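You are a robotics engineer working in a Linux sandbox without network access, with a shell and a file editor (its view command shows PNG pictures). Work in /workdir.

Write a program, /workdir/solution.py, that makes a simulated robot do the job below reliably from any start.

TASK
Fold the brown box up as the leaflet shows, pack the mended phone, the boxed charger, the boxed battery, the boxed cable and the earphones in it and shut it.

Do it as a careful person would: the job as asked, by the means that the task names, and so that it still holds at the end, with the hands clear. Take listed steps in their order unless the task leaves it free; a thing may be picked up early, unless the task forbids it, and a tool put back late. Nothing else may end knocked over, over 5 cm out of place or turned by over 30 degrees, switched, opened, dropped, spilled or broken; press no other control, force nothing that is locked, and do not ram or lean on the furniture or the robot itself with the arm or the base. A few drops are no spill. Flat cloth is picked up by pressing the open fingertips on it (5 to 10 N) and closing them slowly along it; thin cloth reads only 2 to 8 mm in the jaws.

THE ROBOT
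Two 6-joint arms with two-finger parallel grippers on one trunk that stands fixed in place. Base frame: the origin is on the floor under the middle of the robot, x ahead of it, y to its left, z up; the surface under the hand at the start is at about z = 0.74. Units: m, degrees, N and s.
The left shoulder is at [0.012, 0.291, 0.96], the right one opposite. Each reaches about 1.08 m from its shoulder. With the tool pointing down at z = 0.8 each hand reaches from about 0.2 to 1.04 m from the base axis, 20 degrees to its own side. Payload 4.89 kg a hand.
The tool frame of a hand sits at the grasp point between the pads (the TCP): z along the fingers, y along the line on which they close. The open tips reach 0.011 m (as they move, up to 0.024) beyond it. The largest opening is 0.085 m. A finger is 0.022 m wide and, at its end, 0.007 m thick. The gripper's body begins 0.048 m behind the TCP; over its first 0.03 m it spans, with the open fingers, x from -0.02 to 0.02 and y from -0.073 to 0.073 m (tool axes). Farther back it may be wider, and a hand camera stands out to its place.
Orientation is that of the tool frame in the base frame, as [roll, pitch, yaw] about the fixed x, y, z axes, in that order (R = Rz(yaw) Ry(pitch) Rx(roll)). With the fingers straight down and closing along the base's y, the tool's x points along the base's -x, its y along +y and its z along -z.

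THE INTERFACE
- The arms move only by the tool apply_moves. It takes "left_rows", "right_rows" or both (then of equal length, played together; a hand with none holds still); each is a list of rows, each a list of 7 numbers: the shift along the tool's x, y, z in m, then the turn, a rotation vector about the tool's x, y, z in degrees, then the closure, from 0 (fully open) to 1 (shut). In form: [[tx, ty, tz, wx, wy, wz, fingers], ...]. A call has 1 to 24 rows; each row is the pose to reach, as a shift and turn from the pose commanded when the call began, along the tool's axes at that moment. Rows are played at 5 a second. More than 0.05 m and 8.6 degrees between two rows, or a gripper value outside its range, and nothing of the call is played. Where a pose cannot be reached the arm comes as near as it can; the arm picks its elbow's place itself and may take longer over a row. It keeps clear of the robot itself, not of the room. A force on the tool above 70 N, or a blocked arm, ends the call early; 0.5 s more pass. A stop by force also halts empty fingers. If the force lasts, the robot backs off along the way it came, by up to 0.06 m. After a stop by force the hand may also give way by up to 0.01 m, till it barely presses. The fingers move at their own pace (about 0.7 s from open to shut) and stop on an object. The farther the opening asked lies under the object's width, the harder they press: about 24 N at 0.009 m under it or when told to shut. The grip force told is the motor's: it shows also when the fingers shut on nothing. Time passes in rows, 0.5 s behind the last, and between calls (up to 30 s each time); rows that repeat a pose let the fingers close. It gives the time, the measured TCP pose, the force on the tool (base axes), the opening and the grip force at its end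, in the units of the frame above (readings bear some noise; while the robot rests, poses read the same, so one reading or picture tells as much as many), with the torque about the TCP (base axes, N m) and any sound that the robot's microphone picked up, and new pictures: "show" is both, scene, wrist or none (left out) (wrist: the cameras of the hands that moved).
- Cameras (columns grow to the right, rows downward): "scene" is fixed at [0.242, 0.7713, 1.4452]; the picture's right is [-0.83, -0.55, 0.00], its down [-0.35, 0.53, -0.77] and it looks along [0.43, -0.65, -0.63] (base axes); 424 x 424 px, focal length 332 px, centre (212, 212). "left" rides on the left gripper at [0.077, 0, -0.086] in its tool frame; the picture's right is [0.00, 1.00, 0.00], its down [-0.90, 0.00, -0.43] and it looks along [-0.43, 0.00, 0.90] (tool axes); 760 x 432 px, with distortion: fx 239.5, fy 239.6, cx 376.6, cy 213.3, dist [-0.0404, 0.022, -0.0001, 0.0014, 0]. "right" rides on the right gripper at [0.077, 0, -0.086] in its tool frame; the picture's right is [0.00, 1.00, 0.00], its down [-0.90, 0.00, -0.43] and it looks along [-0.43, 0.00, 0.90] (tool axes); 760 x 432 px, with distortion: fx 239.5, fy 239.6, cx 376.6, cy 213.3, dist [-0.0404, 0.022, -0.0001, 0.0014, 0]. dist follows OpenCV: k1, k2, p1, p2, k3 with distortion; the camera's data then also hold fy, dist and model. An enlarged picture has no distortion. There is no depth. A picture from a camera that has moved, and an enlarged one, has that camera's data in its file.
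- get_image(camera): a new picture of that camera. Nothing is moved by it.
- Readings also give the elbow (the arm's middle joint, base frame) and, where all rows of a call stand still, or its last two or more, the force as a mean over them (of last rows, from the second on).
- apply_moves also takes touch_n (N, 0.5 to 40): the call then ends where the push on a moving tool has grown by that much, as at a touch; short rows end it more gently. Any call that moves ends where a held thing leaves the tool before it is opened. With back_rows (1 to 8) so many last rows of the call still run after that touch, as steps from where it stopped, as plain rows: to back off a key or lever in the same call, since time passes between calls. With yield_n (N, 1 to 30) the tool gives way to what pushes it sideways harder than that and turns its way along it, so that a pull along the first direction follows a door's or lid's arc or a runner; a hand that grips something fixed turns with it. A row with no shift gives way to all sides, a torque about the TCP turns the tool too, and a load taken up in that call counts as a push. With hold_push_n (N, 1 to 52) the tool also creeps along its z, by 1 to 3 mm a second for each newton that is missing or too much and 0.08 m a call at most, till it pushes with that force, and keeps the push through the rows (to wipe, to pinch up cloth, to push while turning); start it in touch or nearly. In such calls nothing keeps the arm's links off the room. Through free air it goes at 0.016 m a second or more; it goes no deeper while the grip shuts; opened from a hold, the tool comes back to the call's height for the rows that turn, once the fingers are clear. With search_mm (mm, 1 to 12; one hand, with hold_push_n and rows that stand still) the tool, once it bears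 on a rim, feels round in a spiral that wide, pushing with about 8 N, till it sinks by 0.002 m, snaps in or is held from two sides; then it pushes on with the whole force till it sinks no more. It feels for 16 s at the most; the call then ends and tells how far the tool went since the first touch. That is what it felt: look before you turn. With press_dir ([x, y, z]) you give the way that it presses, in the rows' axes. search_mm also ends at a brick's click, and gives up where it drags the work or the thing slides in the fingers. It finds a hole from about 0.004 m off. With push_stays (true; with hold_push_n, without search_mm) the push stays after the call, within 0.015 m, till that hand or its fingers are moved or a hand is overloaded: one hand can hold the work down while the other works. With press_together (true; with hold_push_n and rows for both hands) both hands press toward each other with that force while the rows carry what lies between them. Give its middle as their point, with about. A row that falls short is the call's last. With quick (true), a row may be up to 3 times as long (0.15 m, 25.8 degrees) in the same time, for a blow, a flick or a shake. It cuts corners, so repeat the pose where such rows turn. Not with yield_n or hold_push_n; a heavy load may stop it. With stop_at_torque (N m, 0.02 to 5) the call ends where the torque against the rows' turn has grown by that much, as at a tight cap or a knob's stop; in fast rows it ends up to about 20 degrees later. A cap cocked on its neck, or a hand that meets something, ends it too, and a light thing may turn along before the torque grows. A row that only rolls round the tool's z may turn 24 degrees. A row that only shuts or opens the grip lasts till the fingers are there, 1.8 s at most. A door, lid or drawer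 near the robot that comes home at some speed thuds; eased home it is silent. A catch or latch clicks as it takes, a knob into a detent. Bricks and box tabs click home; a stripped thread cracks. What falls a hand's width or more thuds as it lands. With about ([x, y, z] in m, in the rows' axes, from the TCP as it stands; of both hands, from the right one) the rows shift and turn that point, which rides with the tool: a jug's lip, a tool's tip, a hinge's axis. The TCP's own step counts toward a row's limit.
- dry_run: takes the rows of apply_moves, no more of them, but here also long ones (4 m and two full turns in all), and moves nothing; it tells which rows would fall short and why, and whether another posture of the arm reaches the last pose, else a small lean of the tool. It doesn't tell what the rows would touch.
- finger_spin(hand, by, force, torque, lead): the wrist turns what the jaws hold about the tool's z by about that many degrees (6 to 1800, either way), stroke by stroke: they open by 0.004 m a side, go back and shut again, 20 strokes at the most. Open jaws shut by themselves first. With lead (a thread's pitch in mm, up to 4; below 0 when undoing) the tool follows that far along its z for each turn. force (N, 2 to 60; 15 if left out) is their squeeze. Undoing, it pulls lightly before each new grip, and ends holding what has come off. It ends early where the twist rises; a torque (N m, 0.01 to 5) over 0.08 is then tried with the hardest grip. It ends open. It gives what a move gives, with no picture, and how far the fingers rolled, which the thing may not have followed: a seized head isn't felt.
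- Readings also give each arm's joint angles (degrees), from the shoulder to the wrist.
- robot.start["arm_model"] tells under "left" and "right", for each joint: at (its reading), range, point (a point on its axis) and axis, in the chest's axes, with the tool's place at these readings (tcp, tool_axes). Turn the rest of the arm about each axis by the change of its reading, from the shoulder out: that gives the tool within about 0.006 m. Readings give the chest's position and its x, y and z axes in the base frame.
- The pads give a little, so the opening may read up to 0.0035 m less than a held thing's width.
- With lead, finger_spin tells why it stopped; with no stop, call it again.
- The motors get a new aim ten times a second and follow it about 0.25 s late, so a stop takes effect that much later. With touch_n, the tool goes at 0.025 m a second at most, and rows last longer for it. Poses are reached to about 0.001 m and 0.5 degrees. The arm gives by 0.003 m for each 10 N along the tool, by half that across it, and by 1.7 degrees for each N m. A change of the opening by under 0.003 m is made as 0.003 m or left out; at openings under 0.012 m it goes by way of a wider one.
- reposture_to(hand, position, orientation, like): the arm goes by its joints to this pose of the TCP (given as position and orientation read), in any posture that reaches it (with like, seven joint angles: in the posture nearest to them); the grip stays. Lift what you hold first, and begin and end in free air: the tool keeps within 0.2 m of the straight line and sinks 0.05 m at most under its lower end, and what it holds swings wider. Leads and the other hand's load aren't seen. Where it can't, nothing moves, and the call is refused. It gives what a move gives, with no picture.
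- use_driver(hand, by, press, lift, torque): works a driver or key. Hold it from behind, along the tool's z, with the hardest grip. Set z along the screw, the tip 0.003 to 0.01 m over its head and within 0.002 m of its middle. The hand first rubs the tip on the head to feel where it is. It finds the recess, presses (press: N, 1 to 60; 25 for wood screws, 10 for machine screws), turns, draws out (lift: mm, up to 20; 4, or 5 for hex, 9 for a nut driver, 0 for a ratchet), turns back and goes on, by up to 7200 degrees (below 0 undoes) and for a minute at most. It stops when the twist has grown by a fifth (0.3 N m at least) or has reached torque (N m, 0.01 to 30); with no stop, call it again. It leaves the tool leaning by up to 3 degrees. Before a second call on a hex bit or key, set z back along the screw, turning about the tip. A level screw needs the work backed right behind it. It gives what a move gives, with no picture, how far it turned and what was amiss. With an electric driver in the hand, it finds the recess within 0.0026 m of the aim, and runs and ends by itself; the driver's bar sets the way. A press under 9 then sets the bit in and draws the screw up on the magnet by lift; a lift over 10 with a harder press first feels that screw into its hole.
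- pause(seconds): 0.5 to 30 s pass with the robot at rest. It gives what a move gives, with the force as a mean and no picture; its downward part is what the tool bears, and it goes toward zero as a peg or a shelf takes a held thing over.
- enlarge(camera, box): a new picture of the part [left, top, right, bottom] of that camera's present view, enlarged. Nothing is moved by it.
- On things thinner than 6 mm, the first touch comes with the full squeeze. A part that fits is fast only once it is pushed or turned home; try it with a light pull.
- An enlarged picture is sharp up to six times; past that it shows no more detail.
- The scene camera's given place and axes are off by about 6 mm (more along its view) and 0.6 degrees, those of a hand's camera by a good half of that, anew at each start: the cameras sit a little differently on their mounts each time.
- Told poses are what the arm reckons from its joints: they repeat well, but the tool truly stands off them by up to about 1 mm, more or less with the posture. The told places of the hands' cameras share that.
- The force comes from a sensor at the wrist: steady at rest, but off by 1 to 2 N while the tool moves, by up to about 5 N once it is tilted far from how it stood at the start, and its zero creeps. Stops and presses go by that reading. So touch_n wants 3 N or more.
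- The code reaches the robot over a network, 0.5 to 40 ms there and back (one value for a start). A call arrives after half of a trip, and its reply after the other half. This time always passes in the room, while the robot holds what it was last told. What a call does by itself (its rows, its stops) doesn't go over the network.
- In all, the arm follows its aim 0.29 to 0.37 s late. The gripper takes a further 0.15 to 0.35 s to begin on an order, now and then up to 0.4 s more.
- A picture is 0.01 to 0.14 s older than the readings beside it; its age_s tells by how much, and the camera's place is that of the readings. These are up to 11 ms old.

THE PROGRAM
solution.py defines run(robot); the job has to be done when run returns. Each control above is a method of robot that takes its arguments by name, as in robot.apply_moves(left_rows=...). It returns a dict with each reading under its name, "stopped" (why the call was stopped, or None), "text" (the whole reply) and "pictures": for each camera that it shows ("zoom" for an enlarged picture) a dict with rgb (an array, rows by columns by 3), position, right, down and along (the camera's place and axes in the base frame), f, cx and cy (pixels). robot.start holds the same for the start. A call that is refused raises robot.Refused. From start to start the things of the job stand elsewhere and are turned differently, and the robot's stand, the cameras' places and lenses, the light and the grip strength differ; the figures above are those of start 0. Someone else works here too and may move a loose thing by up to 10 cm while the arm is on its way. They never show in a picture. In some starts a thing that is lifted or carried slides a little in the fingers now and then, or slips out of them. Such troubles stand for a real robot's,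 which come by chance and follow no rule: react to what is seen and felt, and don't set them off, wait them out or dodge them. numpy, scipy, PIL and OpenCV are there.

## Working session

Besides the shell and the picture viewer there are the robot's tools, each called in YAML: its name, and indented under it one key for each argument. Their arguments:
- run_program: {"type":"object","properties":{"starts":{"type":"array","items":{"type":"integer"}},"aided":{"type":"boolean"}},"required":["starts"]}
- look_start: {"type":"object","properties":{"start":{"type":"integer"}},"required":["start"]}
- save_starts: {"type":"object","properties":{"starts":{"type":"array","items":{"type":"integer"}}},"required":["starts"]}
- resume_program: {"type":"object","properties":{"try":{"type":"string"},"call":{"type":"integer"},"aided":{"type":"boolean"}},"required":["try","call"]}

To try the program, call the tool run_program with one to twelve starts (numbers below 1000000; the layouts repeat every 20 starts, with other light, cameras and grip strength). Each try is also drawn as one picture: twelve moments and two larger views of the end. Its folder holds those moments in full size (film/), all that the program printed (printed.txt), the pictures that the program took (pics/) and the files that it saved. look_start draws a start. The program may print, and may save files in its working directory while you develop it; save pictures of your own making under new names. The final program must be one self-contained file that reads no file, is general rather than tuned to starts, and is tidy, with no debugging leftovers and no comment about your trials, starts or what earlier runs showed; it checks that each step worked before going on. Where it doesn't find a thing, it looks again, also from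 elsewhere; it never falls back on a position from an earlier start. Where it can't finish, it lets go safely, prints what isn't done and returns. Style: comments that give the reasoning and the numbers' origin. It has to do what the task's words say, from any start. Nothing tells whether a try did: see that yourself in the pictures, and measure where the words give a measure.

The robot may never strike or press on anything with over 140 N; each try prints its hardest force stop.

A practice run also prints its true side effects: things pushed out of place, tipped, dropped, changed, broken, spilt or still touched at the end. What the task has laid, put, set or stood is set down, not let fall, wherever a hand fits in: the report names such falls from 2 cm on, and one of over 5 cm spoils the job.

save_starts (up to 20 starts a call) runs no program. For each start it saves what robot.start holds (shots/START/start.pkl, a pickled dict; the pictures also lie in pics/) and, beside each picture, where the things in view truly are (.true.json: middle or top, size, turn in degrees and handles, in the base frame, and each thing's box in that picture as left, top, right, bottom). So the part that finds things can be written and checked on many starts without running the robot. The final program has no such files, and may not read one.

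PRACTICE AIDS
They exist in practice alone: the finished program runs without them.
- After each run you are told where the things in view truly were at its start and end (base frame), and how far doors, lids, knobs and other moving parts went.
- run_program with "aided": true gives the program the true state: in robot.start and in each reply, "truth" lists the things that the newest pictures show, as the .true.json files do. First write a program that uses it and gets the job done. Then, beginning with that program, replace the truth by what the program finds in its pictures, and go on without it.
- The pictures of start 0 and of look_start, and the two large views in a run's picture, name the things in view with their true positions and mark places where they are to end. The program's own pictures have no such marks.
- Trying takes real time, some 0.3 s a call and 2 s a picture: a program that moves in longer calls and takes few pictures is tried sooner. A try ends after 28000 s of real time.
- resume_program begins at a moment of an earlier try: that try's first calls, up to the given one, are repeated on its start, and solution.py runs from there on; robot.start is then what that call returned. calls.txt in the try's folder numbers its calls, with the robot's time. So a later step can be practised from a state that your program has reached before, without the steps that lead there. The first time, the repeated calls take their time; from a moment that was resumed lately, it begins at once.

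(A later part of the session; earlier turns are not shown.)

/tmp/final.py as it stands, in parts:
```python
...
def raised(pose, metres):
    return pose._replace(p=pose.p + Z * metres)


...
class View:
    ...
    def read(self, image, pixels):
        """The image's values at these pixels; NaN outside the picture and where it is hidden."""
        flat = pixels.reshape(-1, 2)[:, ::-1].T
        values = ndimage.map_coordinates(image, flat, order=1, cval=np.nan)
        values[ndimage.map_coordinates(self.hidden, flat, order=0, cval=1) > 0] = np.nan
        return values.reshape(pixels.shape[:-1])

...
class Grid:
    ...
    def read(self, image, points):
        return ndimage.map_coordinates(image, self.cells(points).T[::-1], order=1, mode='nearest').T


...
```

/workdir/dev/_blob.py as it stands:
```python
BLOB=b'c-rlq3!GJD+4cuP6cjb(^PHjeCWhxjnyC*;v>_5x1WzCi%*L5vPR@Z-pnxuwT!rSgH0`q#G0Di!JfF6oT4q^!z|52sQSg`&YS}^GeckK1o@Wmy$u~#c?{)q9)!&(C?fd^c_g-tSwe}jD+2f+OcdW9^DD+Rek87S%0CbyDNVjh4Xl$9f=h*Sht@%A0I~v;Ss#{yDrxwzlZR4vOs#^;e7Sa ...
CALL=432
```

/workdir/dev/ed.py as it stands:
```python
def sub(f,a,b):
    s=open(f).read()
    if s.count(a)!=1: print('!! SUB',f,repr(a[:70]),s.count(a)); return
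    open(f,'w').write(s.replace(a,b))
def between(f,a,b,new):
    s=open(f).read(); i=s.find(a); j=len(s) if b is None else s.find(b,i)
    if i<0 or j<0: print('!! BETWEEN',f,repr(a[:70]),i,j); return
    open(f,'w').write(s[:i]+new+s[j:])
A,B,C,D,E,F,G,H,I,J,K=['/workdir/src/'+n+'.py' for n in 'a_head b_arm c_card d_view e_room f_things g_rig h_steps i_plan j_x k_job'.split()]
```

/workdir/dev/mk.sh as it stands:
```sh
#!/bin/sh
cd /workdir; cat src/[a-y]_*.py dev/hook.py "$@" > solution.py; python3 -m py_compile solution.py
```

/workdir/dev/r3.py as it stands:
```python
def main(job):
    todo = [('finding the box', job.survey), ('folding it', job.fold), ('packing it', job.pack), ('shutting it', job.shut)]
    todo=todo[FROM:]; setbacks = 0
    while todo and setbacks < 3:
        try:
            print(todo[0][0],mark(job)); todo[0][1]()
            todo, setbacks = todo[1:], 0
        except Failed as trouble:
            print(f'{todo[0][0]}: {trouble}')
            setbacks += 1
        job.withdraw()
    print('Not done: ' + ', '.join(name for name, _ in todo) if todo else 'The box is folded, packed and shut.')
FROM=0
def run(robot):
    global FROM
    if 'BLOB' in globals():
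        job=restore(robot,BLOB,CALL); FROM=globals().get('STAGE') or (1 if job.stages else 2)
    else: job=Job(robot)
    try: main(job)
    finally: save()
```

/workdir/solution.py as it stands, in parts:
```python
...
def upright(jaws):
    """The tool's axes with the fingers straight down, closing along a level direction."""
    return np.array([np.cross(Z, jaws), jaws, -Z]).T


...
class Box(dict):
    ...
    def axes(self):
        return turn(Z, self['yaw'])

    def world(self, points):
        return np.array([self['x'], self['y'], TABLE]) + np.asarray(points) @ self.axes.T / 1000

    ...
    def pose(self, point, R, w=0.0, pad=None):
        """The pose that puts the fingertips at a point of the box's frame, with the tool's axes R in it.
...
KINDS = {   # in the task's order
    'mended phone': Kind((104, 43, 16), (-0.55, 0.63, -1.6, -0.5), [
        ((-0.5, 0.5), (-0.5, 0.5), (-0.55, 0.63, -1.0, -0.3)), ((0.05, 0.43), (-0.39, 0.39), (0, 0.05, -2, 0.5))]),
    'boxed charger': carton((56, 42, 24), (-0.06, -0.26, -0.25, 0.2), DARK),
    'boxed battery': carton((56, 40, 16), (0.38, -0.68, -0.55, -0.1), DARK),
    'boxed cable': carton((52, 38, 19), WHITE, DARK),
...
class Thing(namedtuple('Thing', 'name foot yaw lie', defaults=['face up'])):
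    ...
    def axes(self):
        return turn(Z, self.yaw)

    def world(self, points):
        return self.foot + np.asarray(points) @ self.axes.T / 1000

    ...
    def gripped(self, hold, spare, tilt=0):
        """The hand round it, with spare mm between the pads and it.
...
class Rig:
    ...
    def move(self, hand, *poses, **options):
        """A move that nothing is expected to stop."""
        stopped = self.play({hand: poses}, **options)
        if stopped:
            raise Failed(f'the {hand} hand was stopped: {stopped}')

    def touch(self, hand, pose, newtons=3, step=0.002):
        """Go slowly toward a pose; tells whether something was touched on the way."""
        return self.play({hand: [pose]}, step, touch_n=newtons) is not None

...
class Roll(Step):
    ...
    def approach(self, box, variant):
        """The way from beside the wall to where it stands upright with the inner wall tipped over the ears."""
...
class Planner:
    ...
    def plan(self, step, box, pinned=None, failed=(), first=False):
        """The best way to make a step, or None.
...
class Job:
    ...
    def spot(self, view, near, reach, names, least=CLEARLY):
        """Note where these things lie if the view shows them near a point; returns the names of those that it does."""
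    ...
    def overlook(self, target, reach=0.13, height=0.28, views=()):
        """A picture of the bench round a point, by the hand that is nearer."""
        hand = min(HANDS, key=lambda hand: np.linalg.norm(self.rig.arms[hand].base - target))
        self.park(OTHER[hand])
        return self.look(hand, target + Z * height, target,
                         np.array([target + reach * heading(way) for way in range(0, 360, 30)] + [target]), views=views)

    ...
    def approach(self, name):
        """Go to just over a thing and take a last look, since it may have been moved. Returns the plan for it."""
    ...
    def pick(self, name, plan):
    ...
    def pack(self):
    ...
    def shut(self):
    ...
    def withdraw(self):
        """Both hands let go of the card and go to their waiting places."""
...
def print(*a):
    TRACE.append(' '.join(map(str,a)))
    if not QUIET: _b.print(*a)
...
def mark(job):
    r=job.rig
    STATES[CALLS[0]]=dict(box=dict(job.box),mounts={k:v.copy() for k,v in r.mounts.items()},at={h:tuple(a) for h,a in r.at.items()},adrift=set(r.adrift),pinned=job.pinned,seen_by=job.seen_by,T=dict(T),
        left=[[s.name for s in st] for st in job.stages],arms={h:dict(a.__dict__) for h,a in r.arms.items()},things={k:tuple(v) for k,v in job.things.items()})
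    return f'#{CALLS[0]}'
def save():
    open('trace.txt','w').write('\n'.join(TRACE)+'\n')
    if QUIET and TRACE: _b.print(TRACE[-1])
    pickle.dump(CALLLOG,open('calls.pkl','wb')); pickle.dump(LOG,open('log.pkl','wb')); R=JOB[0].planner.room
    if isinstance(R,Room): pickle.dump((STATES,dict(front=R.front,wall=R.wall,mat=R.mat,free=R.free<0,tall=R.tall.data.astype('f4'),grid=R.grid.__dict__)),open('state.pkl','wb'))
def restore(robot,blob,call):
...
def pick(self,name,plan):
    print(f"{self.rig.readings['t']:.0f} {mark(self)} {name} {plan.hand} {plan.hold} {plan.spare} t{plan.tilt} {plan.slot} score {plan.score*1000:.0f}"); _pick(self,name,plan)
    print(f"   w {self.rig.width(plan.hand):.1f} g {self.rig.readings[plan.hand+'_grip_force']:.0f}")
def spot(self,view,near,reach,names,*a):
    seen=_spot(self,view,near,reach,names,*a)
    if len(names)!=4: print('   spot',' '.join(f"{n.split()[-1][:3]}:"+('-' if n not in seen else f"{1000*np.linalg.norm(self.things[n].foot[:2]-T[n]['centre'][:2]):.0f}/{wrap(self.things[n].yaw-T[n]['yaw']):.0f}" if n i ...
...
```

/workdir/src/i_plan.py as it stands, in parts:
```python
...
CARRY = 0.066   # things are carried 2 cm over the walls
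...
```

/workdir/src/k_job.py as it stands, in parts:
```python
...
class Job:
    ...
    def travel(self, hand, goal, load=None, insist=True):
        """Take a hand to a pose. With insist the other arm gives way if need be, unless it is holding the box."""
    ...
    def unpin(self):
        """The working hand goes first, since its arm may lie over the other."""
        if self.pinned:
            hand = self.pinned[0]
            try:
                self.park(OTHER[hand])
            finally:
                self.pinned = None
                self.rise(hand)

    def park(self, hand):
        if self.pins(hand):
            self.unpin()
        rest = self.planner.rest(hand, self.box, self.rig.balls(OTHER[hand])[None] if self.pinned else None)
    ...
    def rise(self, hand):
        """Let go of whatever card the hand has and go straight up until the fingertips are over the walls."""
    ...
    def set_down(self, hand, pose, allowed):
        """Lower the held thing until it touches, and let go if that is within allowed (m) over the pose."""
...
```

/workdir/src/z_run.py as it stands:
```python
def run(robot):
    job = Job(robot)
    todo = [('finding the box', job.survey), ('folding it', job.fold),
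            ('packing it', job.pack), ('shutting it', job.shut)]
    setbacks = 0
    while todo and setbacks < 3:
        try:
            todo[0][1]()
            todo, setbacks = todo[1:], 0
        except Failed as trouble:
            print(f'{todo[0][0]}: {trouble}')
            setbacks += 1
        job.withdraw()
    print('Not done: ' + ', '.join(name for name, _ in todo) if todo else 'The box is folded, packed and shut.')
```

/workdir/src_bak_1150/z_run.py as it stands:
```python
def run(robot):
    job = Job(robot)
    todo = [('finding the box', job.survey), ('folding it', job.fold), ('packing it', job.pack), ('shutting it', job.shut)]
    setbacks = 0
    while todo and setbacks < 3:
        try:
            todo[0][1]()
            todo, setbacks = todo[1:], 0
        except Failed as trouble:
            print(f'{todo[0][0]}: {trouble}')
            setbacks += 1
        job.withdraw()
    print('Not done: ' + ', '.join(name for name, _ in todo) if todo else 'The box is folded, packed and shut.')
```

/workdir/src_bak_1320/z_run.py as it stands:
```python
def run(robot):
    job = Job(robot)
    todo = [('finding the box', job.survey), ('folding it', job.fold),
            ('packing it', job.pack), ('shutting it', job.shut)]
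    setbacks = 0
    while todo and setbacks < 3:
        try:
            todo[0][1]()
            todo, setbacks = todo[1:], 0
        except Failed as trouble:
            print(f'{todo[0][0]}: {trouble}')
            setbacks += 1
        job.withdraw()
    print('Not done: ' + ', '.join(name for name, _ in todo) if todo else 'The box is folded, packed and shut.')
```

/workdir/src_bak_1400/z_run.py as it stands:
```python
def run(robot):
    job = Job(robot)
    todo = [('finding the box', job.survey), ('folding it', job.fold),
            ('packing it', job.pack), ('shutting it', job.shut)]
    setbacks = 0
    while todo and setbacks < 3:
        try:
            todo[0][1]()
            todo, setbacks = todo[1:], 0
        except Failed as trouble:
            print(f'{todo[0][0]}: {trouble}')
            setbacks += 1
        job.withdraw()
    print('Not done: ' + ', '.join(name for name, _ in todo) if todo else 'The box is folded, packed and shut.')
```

```bash
cd /workdir && cat src/i_plan.py
```

```text
# ---------------------------------------------------------------------------------------------- planning

Plan = namedtuple('Plan', 'score hand variant pin')   # pin: the other hand's spot and tool axes in the box's frame
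Transfer = namedtuple('Transfer', 'score hand hold spare tilt slot')
ENOUGH = 0.03   # gaps wider than this are all equally good, m
SPARE = 0.008   # the gap that a new place for the box should leave, since the box gets there to about 5 mm
SHUN = 0.01     # how much narrower a gap is put up with so as not to repeat a failure, m

# Attitudes of the tool to choose from, each with its lean.
UPRIGHT_AXES = [(0, upright(jaws)) for jaws in (X, Y, -X, -Y)]
PIN_AXES = [(slope, lean(heading(way), slope) @ upright(heading(way + spin)))
            for slope in (25, 38, 50) for way in range(0, 360, 45) for spin in (90, -90, 0, 180)]

# Three cartons lie in a row along the front wall, the phone and the fourth carton along the back wall, with room for
# the fingers between the rows. Slots are (u, v, turn), each with what it costs the things that follow.
PHONE_SLOTS = {(46, v, spin): 0 for v in (-38, 38) for spin in (90, 270)}
CARTON_SLOTS = {**{(-18, v, spin): 0 if spin % 180 else 0.01 for v in (-65, 0, 65) for spin in (0, 90, 180, 270)},
                **{(u, v, spin): 0.006 for u in (42, 48) for v in (-50, -44, 44, 50) for spin in (0, 90, 180, 270)}}
CARRY = 0.066   # things are carried 2 cm over the walls


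def pinning(box, pin, z=CARD + 4):
    (u, v), R = pin
    return box.pose([u, v, z], R)


class Planner:
    """Chooses hands, tool attitudes, routes and places for the box that keep clear of everything."""

    def __init__(self, arms, room):
        self.arms, self.room, self.pins = arms, room, {}
        self.random = np.random.default_rng(0)

    def check(self, hand, poses, clutter=True):
        """The hulls, and each pose's margin to the arm's limits and the room; below zero is of no use."""
        balls, margin = self.arms[hand].hull(poses)
        return balls, np.minimum(margin, self.room.gap(balls, clutter))

    def follow(self, hand, poses, clutter=True):
        """The same for poses to be gone through without letting go: one margin for all."""
        balls, margin = self.check(hand, poses, clutter)
        rolls = self.arms[hand].roll(np.array([q.p for q in poses]), np.array([q.R for q in poses]))
        return balls, margin.min() if len(poses) < 2 or abs(np.diff(rolls)).max() < 170 else -1.0

    @staticmethod
    def standing(*boxes):
        """A function that tells how far points are from the card that stands up."""
        tree = cKDTree(np.vstack([*(box.skin() for box in boxes), [0, 0, -1]]))
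        return lambda points: np.minimum(tree.query(points, distance_upper_bound=0.15)[0], 0.15) - CARD / 2000

    def card_gap(self, balls, *boxes, part=slice(None)):
        return (self.standing(*boxes)(balls[..., part, :]) - Arm.RADII[part]).min(-1)

    def pin_choices(self, step, box):
        """The pinning poses that clear the card all through a step, with their leans. They hold wherever the box is."""
        key = (step.name, tuple(round(box[name] / 20) for name in PANELS))
        if key not in self.pins:
            pins = [(slope, (spot, R)) for slope, R in PIN_AXES for spot in step.spots]
            balls = self.arms['left'].hull([pinning(box, pin) for _, pin in pins])[0]
            gap = self.card_gap(balls, box, *map(box.but, [*step.passing, step.result]), part=Arm.HAND)
            self.pins[key] = [(slope, pin) for (slope, pin), fits in zip(pins, gap > 0.006) if fits]
        return self.pins[key]

    def pins_in_reach(self, step, box, hand, pinned):
        """Those of them that this hand can take: the pins, their costs, hulls and margins. Staying put costs least."""
        choices = list(self.pin_choices(step, box))
        if pinned and pinned[0] == hand and any(
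                spot == pinned[1][0] and R is pinned[1][1] for _, (spot, R) in choices):
            choices.append((-5, pinned[1]))
        hulls, margins = self.check(hand, [pinning(box, pin) for _, pin in choices])
        margins = np.min([margins, self.check(hand, [pinning(box, pin, 75) for _, pin in choices])[1],
                          self.card_gap(hulls, box, *map(box.but, step.passing), part=Arm.ALL_BUT_HAND)], 0)
        fits = np.flatnonzero((margins > 0) & (self.room.depth(hulls[:, -1]) > 0.02))
        return ([choices[k][1] for k in fits], np.array([0.00025 * (choices[k][0] - 25) for k in fits]),
                hulls[fits], margins[fits])

    def plan(self, step, box, pinned=None, failed=(), first=False):
        """The best way to make a step, or None.

        pinned: the hand and the pin that are in place already; failed: plans that came to nothing, whose like is
        shunned; first: any plan with room to spare will do.
        """
        if step.spots is None:
            return self.plan_both(step, box, failed)
        options = []
        for hand, (rank, variant) in itertools.product(HANDS, enumerate(step.variants)):
            balls, margin = self.follow(hand, step.keys(box, variant))
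            cost = 0.001 * rank + sum(SHUN for plan in failed if plan.hand == hand and plan.variant is variant)
            if margin > 0 and step.supported(box, variant, self.room):
                options.append((min(margin, ENOUGH), cost, hand, variant, balls))
        best, reachable = None, {}
        for margin, cost, hand, variant, balls in sorted(options, key=lambda option: option[1] - option[0]):
            other = OTHER[hand]
            if best and margin - cost + 0.008 * bool(pinned and pinned[0] == other) <= best.score:
                continue
            if other not in reachable:
                reachable[other] = self.pins_in_reach(step, box, other, pinned)
            pins, costs, hulls, margins = reachable[other]
            if not pins:
                continue
            for radius in np.unique(Arm.BERTH.round(2)):
                alike = Arm.BERTH.round(2) == radius
                near = cKDTree(balls[:, alike].reshape(-1, 3)).query(hulls, distance_upper_bound=0.22)[0]
                margins = np.minimum(margins, (near - Arm.BERTH).min(1) - Arm.BERTH[alike].max())
            askew = {spot: step.askew(variant, spot) for spot in step.spots}
            skews = np.array([askew[spot] for spot, _ in pins])
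            shunned = [sum(SHUN for plan in failed if plan.hand == hand and plan.pin[1] is R) for _, R in pins]
            scores = np.minimum(margins, margin) - cost - costs - shunned - 0.04 * np.maximum(skews - 0.1, 0)
            usable = (margins > 0) & (skews < 0.3)
            k = np.argmax(np.where(usable, scores + 0.01 * np.minimum(margins, 0.06), -1))
            if usable[k] and (best is None or scores[k] > best.score):
                best = Plan(scores[k], hand, variant, pins[k])
                if first and best.score > SPARE:
                    break
        return best

    def plan_both(self, step, box, failed):
        plans = []
        for rank, variant in enumerate(step.variants):
            keys = step.keys(box, variant)
            (left, one), (right, two) = (self.follow(hand, [key[hand] for key in keys]) for hand in HANDS)
            margin = min(one, two, gaps(left, right).min(), ENOUGH)
            cost = 0.001 * rank + sum(SHUN for plan in failed if plan.variant is variant)
            if margin > 0:
                plans.append(Plan(margin - cost, None, variant, None))
        return max(plans, key=lambda plan: plan.score, default=None)

    def route(self, hand, a, b, others, box, load=None, effort=600):
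        """Poses from a to b that keep clear of the room, the other arm and the box, or None.

        load: points of a held thing, in the tool's frame. It is taken round the lid rather than high over it.
        effort: how many random steps to try where no plain way is free.
        """
        arm, card = self.arms[hand], self.standing(box)

        def spare(poses):
            """The hand's balls, and how much more room each pose has than is wanted, for each kind of obstacle."""
            balls, own = arm.hull(poses)
            found = [gaps(balls, others) - 0.002, own, self.room.gap(balls) - 0.01,
                     (card(balls) - Arm.RADII).min(1) - 0.012]
            if load is not None:
                found.append(card(np.array([q.p + load @ q.R.T for q in poses])).min(1) - 0.012)
            return balls[:, Arm.HAND], np.array(found).T

        def clear(*stops):
            """The path through these stops if it is free. It may be as tight as its ends are, but only near them."""
            path = [pose._replace(w=b.w) for one, two in zip(stops, stops[1:]) if one is not two
                    for pose in arm.line(one, two)]
            balls, found = spare(path)
            away = np.linalg.norm(balls[:, None] - ends, axis=-1).max(-1)
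            return path if (found >= np.minimum((tight - 0.004 + 0.08 * away[..., None]).min(1), 0)).all() else None

        ends, tight = spare([a._replace(w=b.w), b])
        if tight[1, 0] < -0.008:
            return None
        ways = [(vias, height) for vias in ([], [self.rest(hand, box)])
                for height in (0, TABLE + 0.14, TABLE + 0.2, TABLE + 0.27)]
        if load is not None:
            line = arm.line(a, b)
            half = line[len(line) // 2]
            ways[1:1] = [([half._replace(p=half.p + far * heading(way))], 0)
                         for far in (0.05, 0.1, 0.16) for way in range(0, 360, 45)]
        for vias, height in ways:
            path = clear(a, *[raised(q, height - q.p[2]) if q.p[2] < height else q for q in [a, *vias, b]], b)
            if path:
                return path
        return self.feel_way(a, b, clear, effort)

    def feel_way(self, a, b, clear, effort):
        """Branch out from both ends in random steps, until one branch is in sight of one from the other end."""
        trees = [[a]], [[b]]
        for k in range(effort):
            branch, across = (tree[self.random.integers(len(tree))] for tree in (trees[k % 2], trees[1 - k % 2]))
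            p, R, w = branch[-1]
            stop = Pose(p + self.random.normal([0, 0, 0.02], 0.05),
                        cv2.Rodrigues(self.random.normal(0, [0.15, 0.15, 0.4]))[0] @ R, w)
            if stop.R[2, 2] < -0.55 and stop.p[2] < TABLE + 0.45 and clear(branch[-1], stop):
                trees[k % 2].append(branch + [stop])
                if clear(stop, across[-1]):
                    stops = (branch + [stop] + across[::-1])[::(-1) ** k]
                    for inner in range(len(stops) - 2, 0, -1):
                        if clear(stops[inner - 1], stops[inner + 1]):
                            del stops[inner]
                    return clear(*stops)
        return None

    def descents(self, hand, poses, things, box, waiting):
        """The margin for coming straight down to each pose. The small gaps round the fingers count threefold."""
        balls, margin = self.check(hand, [raised(pose, up) for pose in poses for up in (0, 0.013, 0.026, 0.04, CARRY)],
                                   clutter=False)
        near = [(other.distance(balls[:, Arm.HAND]) - Arm.RADII[Arm.HAND]).min(1) for other in things]
        margin = np.min([margin, gaps(balls, waiting[OTHER[hand]]),
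                         3 * np.min([self.card_gap(balls, box), *near], 0) - 0.004], 0)
        return np.minimum(margin.reshape(len(poses), -1).min(1), 0.02)

    def toppling(self, thing, things, box, waiting):
        """A hand and the poses in which its shut fingertips tip a standing thing onto its broad face, or None."""
        (long, thick, high), card = thing.size, self.standing(box)
        best = None
        for hand, side, (slope, axes) in itertools.product(HANDS, (1, -1), UPRIGHT_AXES + PIN_AXES[:64]):
            R = thing.axes @ axes
            poses = [Pose(thing.world([0, side * y, high - 9]) - R[:, 2] * tip_length(0) / 1000, R, 0.0)
                     for y in (-thick / 2 - 22, 0, thick / 2 + 12)]
            margin = min(self.descents(hand, poses, things, box, waiting).min(),
                         self.descents(hand, poses[:1], [thing], box, waiting)[0])
            landing = thing.world([[x * long, side * (thick / 2 + k * high), 15]
                                   for x in (-0.5, 0, 0.5) for k in (0.5, 1)])
            room = np.min([card(landing), self.room.depth(landing), *(other.distance(landing) for other in things)])
            score = margin + min(room, 0.03) - slope / 3000
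            if margin > 0 and (best is None or score > best[0]):
                best = (score, hand, poses)
        return best and best[1:]

    def transfer(self, thing, things, box, waiting, failed, held=None):
        """The best hand, hold and slot for packing a thing, or None.

        things: all the others; waiting: each arm's hull at rest; failed: plans by which it was not picked up;
        held: the hand and hold, if it is picked up already.
        """
        prices = PHONE_SLOTS if thing.size[0] > 100 else CARTON_SLOTS
        slots = [slot for slot in prices if thing.put(box, slot).packed(box, 4)
                 and all(other.distance(thing.put(box, slot).sole()).min() > 0.004 for other in things)]

        def margins(hand, poses):
            return self.descents(hand, poses, things, box, waiting)

        holds = [(across, flip, slope, clear) for across in (1, 0) if thing.size[across] < 60 for flip in (1, -1)
                 for slope in (0, 12, -12, 24, -24, 34, -34, 44, -44) for clear in (4, thing.size[2] - 10)]
        best = None
        for hand, hold in [held] if held else itertools.product(HANDS, holds):
            # Next to the wall the arm may need the hand tilted a little, though the pads then sit askew.
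            takes = [(spare, tilt) for spare in (20, 12) for tilt in ((0, 5, -5, 9, -9) if hold[3] == 4 else (0,))]
            room = np.full(len(takes), 0.02) if held else margins(hand, [thing.gripped(hold, *take) for take in takes])
            costs = np.array([0.0005 * (20 - spare) + 0.0012 * abs(tilt) for spare, tilt in takes])
            costs += sum(SHUN * (1 if (plan.hand, plan.hold) == (hand, hold) else 0.6)
                         for plan in failed if plan.hold[0] == hold[0])
            k = np.argmax(np.where(room > 0, room - costs, -1))
            if room[k] <= 0 or not slots:
                continue
            start, ends = thing.gripped(hold, 0), [thing.put(box, slot).gripped(hold, 8) for slot in slots]
            for slot, end, placing in zip(slots, ends, margins(hand, ends)):
                twist = abs(self.arms[hand].roll(*end[:2]) - self.arms[hand].roll(*start[:2]))
                score = (min(room[k], placing) + 0.2 * (room[k] + placing) - costs[k] - 0.0005 * hold[3]
                         - 0.0002 * abs(hold[2]) + 0.004 * hold[0] - twist / 60000 - prices[slot])
                if placing > 0 and (best is None or score > best.score):
                    best = Transfer(score, hand, hold, *takes[k], slot)
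        return best

    def rest(self, hand, box, others=None):
        """Where a hand waits: high, drawn in and away from the box; and from these hulls of the other arm."""
        arm = self.arms[hand]
        places = [(far, way) for far in ((0.4,) if others is None else (0.4, 0.32))
                  for way in -arm.inward * np.arange(-40, 41 if others is None else 71, 10)]
        poses = [Pose(arm.base + far * heading(way) + Z * 0.08, upright(heading(way + 90)), OPEN)
                 for far, way in places]
        balls, margins = self.check(hand, poses)
        scores = [min(np.linalg.norm((pose.p - box.world([40, 0, 0]))[:2]), 0.4) - abs(way - 20 * arm.inward) / 5000
                  for pose, (_, way) in zip(poses, places)] + 10 * np.minimum(margins, ENOUGH)
        if others is not None:
            scores += 4 * np.minimum(gaps(balls[:, None], others).min(1), 0.08)
        return poses[np.argmax(scores)]

    def viewpoints(self, hand, others, box, eye, target, points, roll, leeway, taken=()):
        """Camera poses near eye that look at the target: first those that show most points, at about that roll,
        and that lie 0.1 m or more from the places already taken.
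        """
        arm = self.arms[hand]
        home = unit((arm.base - eye) * [1, 1, 0])
        asides = [home * k for k in (0, 0.06, 0.13, 0.22, 0.32)] + [np.cross(Z, home) * k for k in (-0.07, 0.07)]
        asides += [aside + 0.12 * Z for aside in asides[::2]]
        options = [(aside, aimed(eye + aside, target, heading(way))) for aside in asides for way in range(0, 360, 30)]
        balls, margins = self.check(hand, [pose for _, pose in options])
        margins = np.min([margins, gaps(balls, others) + 0.008, self.card_gap(balls, box)], 0)
        scored = []
        for (aside, pose), margin in zip(options, margins):
            if margin > 0.012:
                lens = pose.p + pose.R @ CAMERA
                rays = unit(points - lens)
                x, y, z = (rays @ pose.R @ CAMERA_AXES).T
                # The picture's limits and the open fingers in it, as slopes off the camera's axis.
                shown = (abs(x) < 1.4 * z) & (y > -0.83 * z) & (y < np.where(abs(x) < 0.3 * z, 0.55, 0.12) * z)
                ahead = rays @ (others - lens).T
                beside = np.sum((others - lens) ** 2, 1) - ahead ** 2
                shown &= ~((beside < Arm.RADII ** 2) & (ahead > 0)).any(1)
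                cost = 1.5 * np.linalg.norm(aside) + abs(arm.roll(pose.p, pose.R) - roll) / leeway
                cost += sum(10 * max(0, 0.1 - np.linalg.norm(lens - place)) for place in taken)
                scored.append((shown.mean() - cost, pose))
        return [pose for _, pose in sorted(scored, key=lambda entry: -entry[0])]

    def pressing(self, step, box):
        """The hand and the tool's axes, in the box's frame, for pressing the lid home."""
        options = [(hand, R, min(self.follow(hand, [step.on_top(box, R, lid) for lid in (45, 90)])[1], ENOUGH)
                    - slope / 3000)
                   for hand in HANDS for slope, R in UPRIGHT_AXES[:2] + PIN_AXES[:32] if R[0, 2] >= -0.01]
        return max(options, key=lambda option: option[2])[:2]

    def workable(self, step, box, spare=SPARE, quick=False):
        """Whether a step can be made with that much room to spare; the quick test leaves the pinning hand out."""
        if quick and step.spots is not None:
            return any(step.supported(box, variant, self.room) and self.follow(hand, step.keys(box, variant))[1] > spare
                       for hand in HANDS for variant in step.variants)
        plan = self.plan(step, box, first=True)
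        return plan is not None and plan.score > spare

    def all_workable(self, box, steps, spare, order):
        """The same for steps made one after the other. What fails moves to the front of order, for the next test."""
        states = list(itertools.accumulate((step.result for step in steps), Box.but, initial=box))
        for quick in (True, False):
            for k in order:
                if not self.workable(steps[k], states[k], spare, quick):
                    order.insert(0, order.pop(order.index(k)))
                    return False
        return True

    def relocation(self, box, steps, reach, spare=SPARE):
        """Where to slide the box, in one leg or two, to the nearest place at which all these steps can be made.

        By an upright side the box can be turned as well. A flat blank follows dragging fingertips, but not round.
        reach: how far to search, in m; a turn of 5 degrees counts as 1 cm.
        """
        shifts = np.arange(-0.24, 0.241, 0.02)
        tries = sorted((np.hypot(dx, dy) + abs(spin) * 0.002, dx, dy, spin) for dx in shifts for dy in shifts
                       for spin in (range(-190, 191, 10) if box.handles() else [0]))
        order = list(range(len(steps)))
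        for _, dx, dy, spin in itertools.takewhile(lambda entry: entry[0] <= reach, tries[1:]):
            goal = box.slid([dx, dy, 0], spin)
            if self.room.depth(goal.world(BALANCE)) > (0.06 if box.handles() else 0.11) \
                    and self.room.box_gap(goal) > 0.007 + spare and self.all_workable(goal, steps, spare, order):
                asides = [0 * X] + [far * heading(way) for far in (0.05, 0.1) for way in range(0, 360, 45)]
                for stops in [[goal]] + [[box.slid(aside + [dx / 2, dy / 2, 0], spin / 2), goal] for aside in asides]:
                    if all(map(self.slide, [box] + stops, stops)):
                        return stops
        return []

    def slide(self, box, goal):
        """A hand and its poses to slide the box straight to the goal, or None."""
        shift, spin = goal.world(BALANCE) - box.world(BALANCE), goal['yaw'] - box['yaw']
        count = 2 + int(np.linalg.norm(shift) / 0.015 + abs(spin) / 4)
        way = [box.slid(k * shift, k * spin) for k in np.linspace(0, 1, count)]
        if min(map(self.room.box_gap, way)) < min(0.004, self.room.box_gap(box) - 0.004):
            return None
        holds = [(slope, (handle, lean(X, slope) @ upright(flip * Y), 0.0))
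                 for handle in box.handles() for flip in (1, -1) for slope in (0, 25, -25)]
        best = None
        for hand, (slope, hold) in itertools.product(
                HANDS, holds or [(0, (BALANCE, upright(jaws), OPEN)) for jaws in (X, -X, Y, -Y)]):
            poses = [place.pose(*hold) for place in way]
            margin = self.follow(hand, [raised(poses[0], 0.06), *poses, raised(poses[-1], 0.06)])[1]
            score = min(margin, ENOUGH) - abs(slope) / 3000
            if margin > 0.003 and (best is None or score > best[0]):
                best = (score, hand, poses)
        return best and best[1:]
```

```bash
cd /workdir && python3 - <<'EOF'
exec(open('dev/ed.py').read())
sub(K,'''            self.rise(hand)
            self.travel(hand, raised(home, CARRY)._replace(w=rig.at[hand].w))
            self.set_down(hand, home, CARRY)
''','''            self.rise(hand)
            with suppress(Failed):   # with no way back, it is set down where it is
                self.travel(hand, raised(home, CARRY)._replace(w=rig.at[hand].w))
            self.set_down(hand, raised(rig.at[hand], (home.p - rig.at[hand].p)[2])._replace(w=home.w), CARRY)
''')
sub('/workdir/src/z_run.py','''        except Failed as trouble:
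''','''        except (Failed, ValueError, IndexError, cv2.error) as trouble:   # or a picture left a fit without data
''')
EOF
ls -t dev/*.py | head -20; cat dev/res.py; grep -n "packing it\|shutting it" runs/096_start44/trace.txt runs/096_start65/trace.txt | cut -c1-100; grep -l "topple\|on its side\|on end" dev/*.py
```

```text
dev/t55.py
dev/t54.py
dev/t53.py
dev/_blob.py
dev/st3.py
dev/hook.py
dev/t52.py
dev/t51.py
dev/t50.py
dev/x8.py
dev/t48.py
dev/t46.py
dev/r3.py
dev/t49.py
dev/t47.py
dev/x7.py
dev/t45.py
dev/t44.py
dev/t43.py
dev/t42.py
# usage: res.py RUN CALL runfile  -> builds solution.py that restores the job's state of that moment
import sys,pickle,zlib,base64,subprocess
run,call,f=sys.argv[1],int(sys.argv[2]),sys.argv[3:] or ['dev/r3.py']
import glob
S,r=pickle.load(open(sorted(glob.glob(f'/workdir/runs/{run}*/state.pkl'),key=len)[0],'rb'))
if call not in S: sys.exit(f'no such mark {list(S)}')
blob=base64.b85encode(zlib.compress(pickle.dumps((S[call],r)),9))
open('/workdir/dev/_blob.py','w').write(f'BLOB={blob!r}\nCALL={call}\n')
subprocess.run(['/workdir/dev/mk.sh','dev/_blob.py',*f])
runs/096_start44/trace.txt:28:packing it #317
runs/096_start44/trace.txt:55:shutting it #407
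runs/096_start65/trace.txt:27:packing it #279
runs/096_start65/trace.txt:54:shutting it #371
dev/hook.py
dev/t46.py
dev/t49.py
dev/x7.py
```

```bash
cd /workdir && cat dev/x7.py; echo ------; cat dev/x8.py; sed -n 27,56p runs/096_start65/trace.txt | cut -c1-150
```

```text
def tumble(job,name,across,dest,lie,yaw=None):
    """turn a thing by 90 degrees about the jaws and set it at dest"""
    rig=job.rig; th=job.things[name]; best=None
    for hand,flip,s,dy in itertools.product(HANDS,(1,-1),(45,-45),range(0,360,30)):
        hold=(across,flip,s,max(4,min(th.size[2]/2,25)-8)); a=th.gripped(hold,16); j=a.R[:,1]
        Q=turn(Z,dy)@lean(np.cross(Z,j),-2*s)
        c=th.world(Z*th.size/2); cs=(th.corners()-c)@Q.T
        c2=np.array([*dest[:2],dest[2]-cs[:,2].min()])
        b=Pose(c2+Q@(a.p-c),Q@a.R,a.w)
        balls,m=job.planner.check(hand,[a,raised(a,.07),b,raised(b,.07)],clutter=False)
        near=[(o.distance(balls[:,Arm.HAND])-Arm.RADII[Arm.HAND]).min() for o in job.things.values() if o.name!=name]
        m=min(m.min(),job.planner.card_gap(balls,job.box).min(),*near)
        if best is None or m-min(dy,360-dy)/1e5>best[0]: best=(m-min(dy,360-dy)/1e5,hand,a,b,Q)
    m,hand,a,b,Q=best; print(name,'margin',round(m*1000),hand)
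    job.park(OTHER[hand]); job.travel(hand,raised(a,.07)); rig.move(hand,raised(a,.02),step=.015); rig.touch(hand,a,4,0.004)
    rig.grip(hand,th.size[across]-7); w=rig.at[hand].w
    rig.move(hand,raised(a,.11)._replace(w=w),step=.012); job.travel(hand,raised(b,.11)._replace(w=w))
    rig.move(hand,raised(b,.02)._replace(w=w),step=.015); rig.touch(hand,raised(b,-.006)._replace(w=w),3,0.003); rig.grip(hand,a.w)
    rig.move(hand,raised(rig.at[hand],.1),step=.012,rest=1)
    ax=Q@th.axes; flat=[k for k in range(3) if abs(ax[2,k])<.5]; k=max(flat,key=lambda k:th.size[k])
    job.things[name]=Thing(name,np.array(dest),np.degrees(np.arctan2(ax[1,k],ax[0,k])),lie)
def looks(job):
    mat, tray = job.planner.room.mat.mean(0), job.box.world([0, 0, 0])
    for p,h in ((mat,.27),((mat+tray)/2,.32),(mat+0.1*heading(135),.3)):
        job.overlook(p,.13,h); LOG[-1]['known']={k:tuple(v) for k,v in job.things.items()}
    for n in KINDS: print('   ',n,job.things[n].lie,job.things[n].foot.round(3),round(job.things[n].yaw),{k:T[n].get(k) for k in ('centre','yaw','tilt')})
    print(mark(job))
def run(robot):
    job=restore(robot,BLOB,CALL)
    try:
        job.search('mended phone'); N=list(KINDS); F={n:job.things[n].foot for n in N}
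        B=np.array([0.645,-0.21,TABLE])
        for rnd in ([(3,0,B,'on its side'),(4,0,None,'on its side'),(2,1,None,'on end'),(1,0,None,'on its side')],
                    [(3,0,B,'face down'),(4,0,None,'face down'),(2,0,None,'face down'),(1,0,None,'face down')],
                    [(3,1,B,'on end'),(4,1,None,'on end'),(2,0,None,'on its side'),(1,1,None,'on end')]):
            for k,across,dest,lie in rnd:
                try: tumble(job,N[k],across,F[N[k]] if dest is None else dest,lie)
                except Failed as e: print(e); job.rise('left'); job.rise('right')
            looks(job)
    finally: save()
------
def run(robot):
    job=restore(robot,BLOB,CALL); job.things={}
    try: job.pack(); print('packed')
    except Failed as e: print(e)
    finally: save()
packing it #279
   spot pho:1/-1 cha:0/0 bat:0/-1 cab:1/1 ear:1/0
   spot pho:0/0
746 #285 mended phone right (1, 1, 0, 4) 20 t0 (46, 38, 270) score 30
   w 43.2 g 25
   spot pho:1/0
   spot cha:1/0
778 #302 boxed charger right (0, -1, 0, 4) 20 t0 (-18, 0, 270) score 26
   w 55.1 g 12
   spot cha:0/0
   spot bat:1/0
810 #319 boxed battery right (1, 1, 12, 4) 20 t0 (-18, -65, 270) score 27
   w 39.9 g 18
   spot bat:2/1
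   spot cab:1/-1
840 #336 boxed cable right (1, 1, 0, 4) 20 t0 (-18, 65, 270) score 29
   w 37.6 g 12
   spot cab:1/-1
   spot ear:0/0
872 #353 earphones right (1, 1, 24, 4) 20 t0 (42, -44, 270) score 14
   w 39.3 g 13
   spot ear:1/-1
   spot pho:0/0
   spot cha:1/0
   spot bat:1/1
   spot cab:0/-2
   spot ear:1/1
shutting it #371
913   after l err=[-2.5, -0.2],0.3 bw=45/46 l=15/14 lbe=94/86 lw=59/59 rw=58/58
956   after l err=[-1.1, -0.3],0.2 bw=90/90 l=63/63 f=92/100 lw=89/88 rw=88/96
```

```bash
cd /workdir && cat > dev/x9.py <<'EOF'
def shift(job,name,u,v,spin):
    """staged trouble: set a thing down at a place in the box's frame"""
    rig=job.rig; plan=job.approach(name); th=job.things[name]
    goal=th._replace(foot=job.box.world([u,v,0]),yaw=job.box['yaw']+spin)
    job.pick(name,plan); hand=plan.hand
    job.travel(hand,raised(goal.gripped(plan.hold,0),CARRY)._replace(w=rig.at[hand].w))
    job.set_down(hand,goal.gripped(plan.hold,8),0.02); job.things[name]=goal
    return hand,goal
def run(robot):
    job=restore(robot,BLOB,CALL); rig=job.rig
    try:
        mat=job.planner.room.mat.mean(0); job.spot(job.overlook(mat),mat,0.24,KINDS)
        hand,goal=shift(job,'mended phone',0,-113-21.5-22,0)
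        R=job.box.axes@upright(Y)
        a=job.box.pose([0,-113-43-22-16,6],upright(Y)); b=job.box.pose([0,-113-43-3-7,6],upright(Y))
        job.travel(hand,raised(a,0.06)); rig.touch(hand,a,4,0.004); rig.touch(hand,b,5,0.003); rig.move(hand,a); job.rise(hand)
        job.withdraw(); job.things={}
        print('staged',mark(job))
        job.pack(); print('packed'); job.withdraw(); job.shut(); job.withdraw(); print('shut')
    except Failed as e: print(e)
    finally: save()
EOF
python3 dev/res.py 096_start65 279 dev/x9.py && ls -la solution.py
```

```text
-rw-r--r-- 1 agent agent 153682 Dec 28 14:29 solution.py
```

resume_program:
  try: "096_start65"
  call: 279
  aided: true

```text
start 65: the program ran to its end; ended at 2182 s after 861 calls; force stops 0; side effects: none; picture: runs/097_start65/film.png
truly, at the start (base frame, m): brown box middle [0.616, -0.017, 0.741], turned -66.0 degrees; mended phone middle [0.558, -0.322, 0.754], turned -109.0 degrees; brown box inside top [0.618, -0.016, 0.743], turned -66.0 degrees; boxed charger middle [0.651, -0.331, 0.758], turned -116.0 degrees; boxed battery middle [0.613, -0.429, 0.754], turned -107.0 degrees; boxed cable middle [0.735, -0.364, 0.755], turned -110.0 degrees; earphones middle [0.696, -0.462, 0.755], turned -118.0 degrees; brown box front wall middle [0.521, -0.059, 0.741], turned to -0.0 degrees (shut 90.0, open 0.0); brown box wall top middle [0.497, -0.07, 0.741], turned to -0.0 degrees (shut 90.0, open 0.0); brown box inner wall middle [0.474, -0.08, 0.741], turned to -0.0 degrees (shut 90.0, open 0.0); brown box left front ear middle [0.465, 0.062, 0.741], turned to -0.0 degrees (shut 90.0, open 0.0); brown box left side middle [0.562, 0.106, 0.741], turned to 0.0 degrees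 (shut 90.0, open 0.0); brown box right front ear middle [0.573, -0.183, 0.741], turned to -0.0 degrees (shut 90.0, open 0.0); brown box right side middle [0.671, -0.14, 0.741], turned to 0.0 degrees (shut 90.0, open 0.0); brown box back wall middle [0.712, 0.025, 0.741], turned to -0.0 degrees (shut 90.0, open 0.0); brown box left back ear middle [0.657, 0.147, 0.741], turned to 0.0 degrees (shut 90.0, open 0.0)
truly, at the end (base frame, m): brown box middle [0.511, 0.009, 0.741], turned 26.0 degrees; mended phone middle [0.629, 0.074, 0.748], turned 116.0 degrees; brown box inside top [0.51, 0.01, 0.743], turned 26.0 degrees; boxed charger middle [0.585, 0.01, 0.755], turned -64.0 degrees; boxed battery middle [0.631, -0.088, 0.748], turned -64.0 degrees; boxed cable middle [0.555, 0.072, 0.752], turned -64.0 degrees; earphones middle [0.678, -0.043, 0.749], turned -64.0 degrees; brown box wall top middle [0.545, -0.062, 0.786], turned to 94.8 degrees (shut 90.0, open 0.0); brown box right side middle [0.611, 0.057, 0.764], turned to 89.7 degrees (shut 90.0, open 0.0); brown box front wall middle [0.546, -0.065, 0.764], turned to 89.4 degrees (shut 90.0, open 0.0); brown box inner wall middle [0.543, -0.059, 0.764], turned to 84.3 degrees (shut 90.0, open 0.0); brown box lid flap middle [0.428, 0.181, 0.902], turned to 99.7 degrees (shut 90.0, open 0.0); brown box right back ear middle [0.554, 0.118, 0.764], turned to 85.6 degrees (shut 90.0, open 0.0); brown box right lid wing middle [0.55, 0.196, 0.843], turned to 58.0 degrees (shut 90.0, open 0.0); brown box lid middle [0.441, 0.154, 0.832], turned to 12.8 degrees (shut 90.0, open 0.0); brown box back wall middle [0.468, 0.098, 0.756], turned to 40.6 degrees (shut 90.0, open 0.0)
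truly, parts that move: brown box front wall turns from 90 (shut) to 0 (open) degrees: -0 at the start, -0 to 90.6 on the way, 89.4 at the end; brown box wall top turns from 90 (shut) to 0 (open) degrees: -0 at the start, -0 to 98.5 on the way, 94.8 at the end; brown box inner wall turns from 90 (shut) to 0 (open) degrees: -0 at the start, -0.1 to 110.9 on the way, 84.3 at the end; brown box left front ear turns from 90 (shut) to 0 (open) degrees: -0 at the start, -74.1 to 142.8 on the way, 89.6 at the end; brown box left side turns from 90 (shut) to 0 (open) degrees: 0 at the start, 0 to 159.5 on the way, 89.8 at the end; brown box right front ear turns from 90 (shut) to 0 (open) degrees: -0 at the start, -74.5 to 144.8 on the way, 89.6 at the end; brown box right side turns from 90 (shut) to 0 (open) degrees: 0 at the start, 0 to 159.6 on the way, 89.7 at the end; brown box back wall turns from 90 (shut) to 0 (open) degrees: -0 at the start, -0.1 to 45.5 on the way, 40.6 at the end
not in the box: mended phone, boxed charger, boxed battery, boxed cable, earphones
```

```bash
cd /workdir && cut -c1-170 runs/097_start65/trace.txt | head -70
```

```text
   spot pho:0/1 cha:0/0 bat:1/-1 cab:1/1 ear:1/0
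   spot pho:0/0
746 #285 mended phone right (1, 1, 0, 4) 20 t0 (46, 38, 270) score 30
   w 43.2 g 25
staged #303
   spot pho:1/1 cha:0/0 bat:1/-1 cab:1/1 ear:1/0
   spot pho:1/0
795 #308 mended phone right (1, 1, 0, 4) 20 t0 (46, 38, 90) score 20
   w 45.9 g 31
   spot pho:2/1
   spot cha:1/0
830 #324 boxed charger right (0, -1, 0, 4) 20 t0 (-18, 0, 270) score 26
   w 55.1 g 12
boxed charger: it would not go down into the tray
878 #357 search boxed charger
   found charger face up [ 0.651 -0.332  0.746] 244 true [0.651, -0.332, 0.758] -116 tilt 0 age 0
   spot cha:0/0
889 #363 boxed charger right (0, -1, 0, 4) 20 t0 (-18, 0, 270) score 26
   w 55.4 g 11
boxed charger: it would not go down into the tray
941 #398 search boxed charger
   found charger face up [ 0.652 -0.331  0.746] 244 true [0.652, -0.331, 0.758] -116 tilt 0 age 0
   spot cha:-
boxed charger: it is no longer where it was
952 #404 search boxed charger
   found charger face up [ 0.568 -0.345  0.746] 239 true [0.568, -0.345, 0.758] -120 tilt 0 age 0
   spot cha:0/-1
963 #410 boxed charger right (0, -1, 0, 4) 20 t0 (-18, 0, 270) score 26
   w 55.4 g 11
boxed charger: it would not go down into the tray
1014 #444 search boxed charger
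   found charger face up [ 0.569 -0.346  0.746] 240 true [0.569, -0.345, 0.758] -121 tilt 0 age 0
   spot cha:1/1
1025 #450 boxed charger right (0, -1, 0, 4) 20 t0 (-18, 0, 270) score 26
   w 55.1 g 12
   spot cha:1/1
   spot bat:1/0
1072 #481 boxed battery right (1, 1, 12, 4) 20 t0 (-18, -65, 270) score 27
   w 39.9 g 18
boxed battery: it would not go down into the tray
1120 #515 search boxed battery
   found battery face up [ 0.615 -0.43   0.746] 252 true [0.615, -0.429, 0.754] -106 tilt 0 age 0
   spot bat:1/-1
1136 #521 boxed battery right (1, 1, 12, 4) 20 t0 (-18, -65, 270) score 27
   w 39.9 g 18
boxed battery: it would not go down into the tray
1184 #555 search boxed battery
   found battery face up [ 0.614 -0.43   0.746] 252 true [0.614, -0.43, 0.754] -107 tilt 0 age 0
   spot bat:0/-1
1200 #561 boxed battery right (1, 1, 12, 4) 20 t0 (-18, -65, 270) score 27
   w 39.9 g 18
boxed battery: it would not go down into the tray
1246 #595 search boxed battery
   found battery face up [ 0.612 -0.43   0.746] 252 true [0.612, -0.429, 0.754] -108 tilt 0 age 0
   spot bat:1/0
1262 #601 boxed battery right (1, 1, 12, 4) 20 t0 (-18, -65, 270) score 27
   w 39.9 g 18
boxed battery: it would not go down into the tray
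1309 #634 search boxed battery
   found battery face up [ 0.611 -0.43   0.746] 252 true [0.611, -0.429, 0.754] -108 tilt 0 age 0
   spot bat:1/0
1326 #640 boxed battery right (1, 1, 12, 4) 20 t0 (-18, -65, 270) score 27
   w 39.9 g 18
boxed battery: it would not go down into the tray
1373 #674 search boxed battery
   found battery face up [ 0.611 -0.429  0.746] 252 true [0.611, -0.429, 0.754] -108 tilt 0 age 0
   spot bat:0/0
1390 #680 boxed battery right (1, 1, 12, 4) 20 t0 (-18, -65, 270) score 27
   w 39.9 g 18
boxed battery: it would not go down into the tray
```

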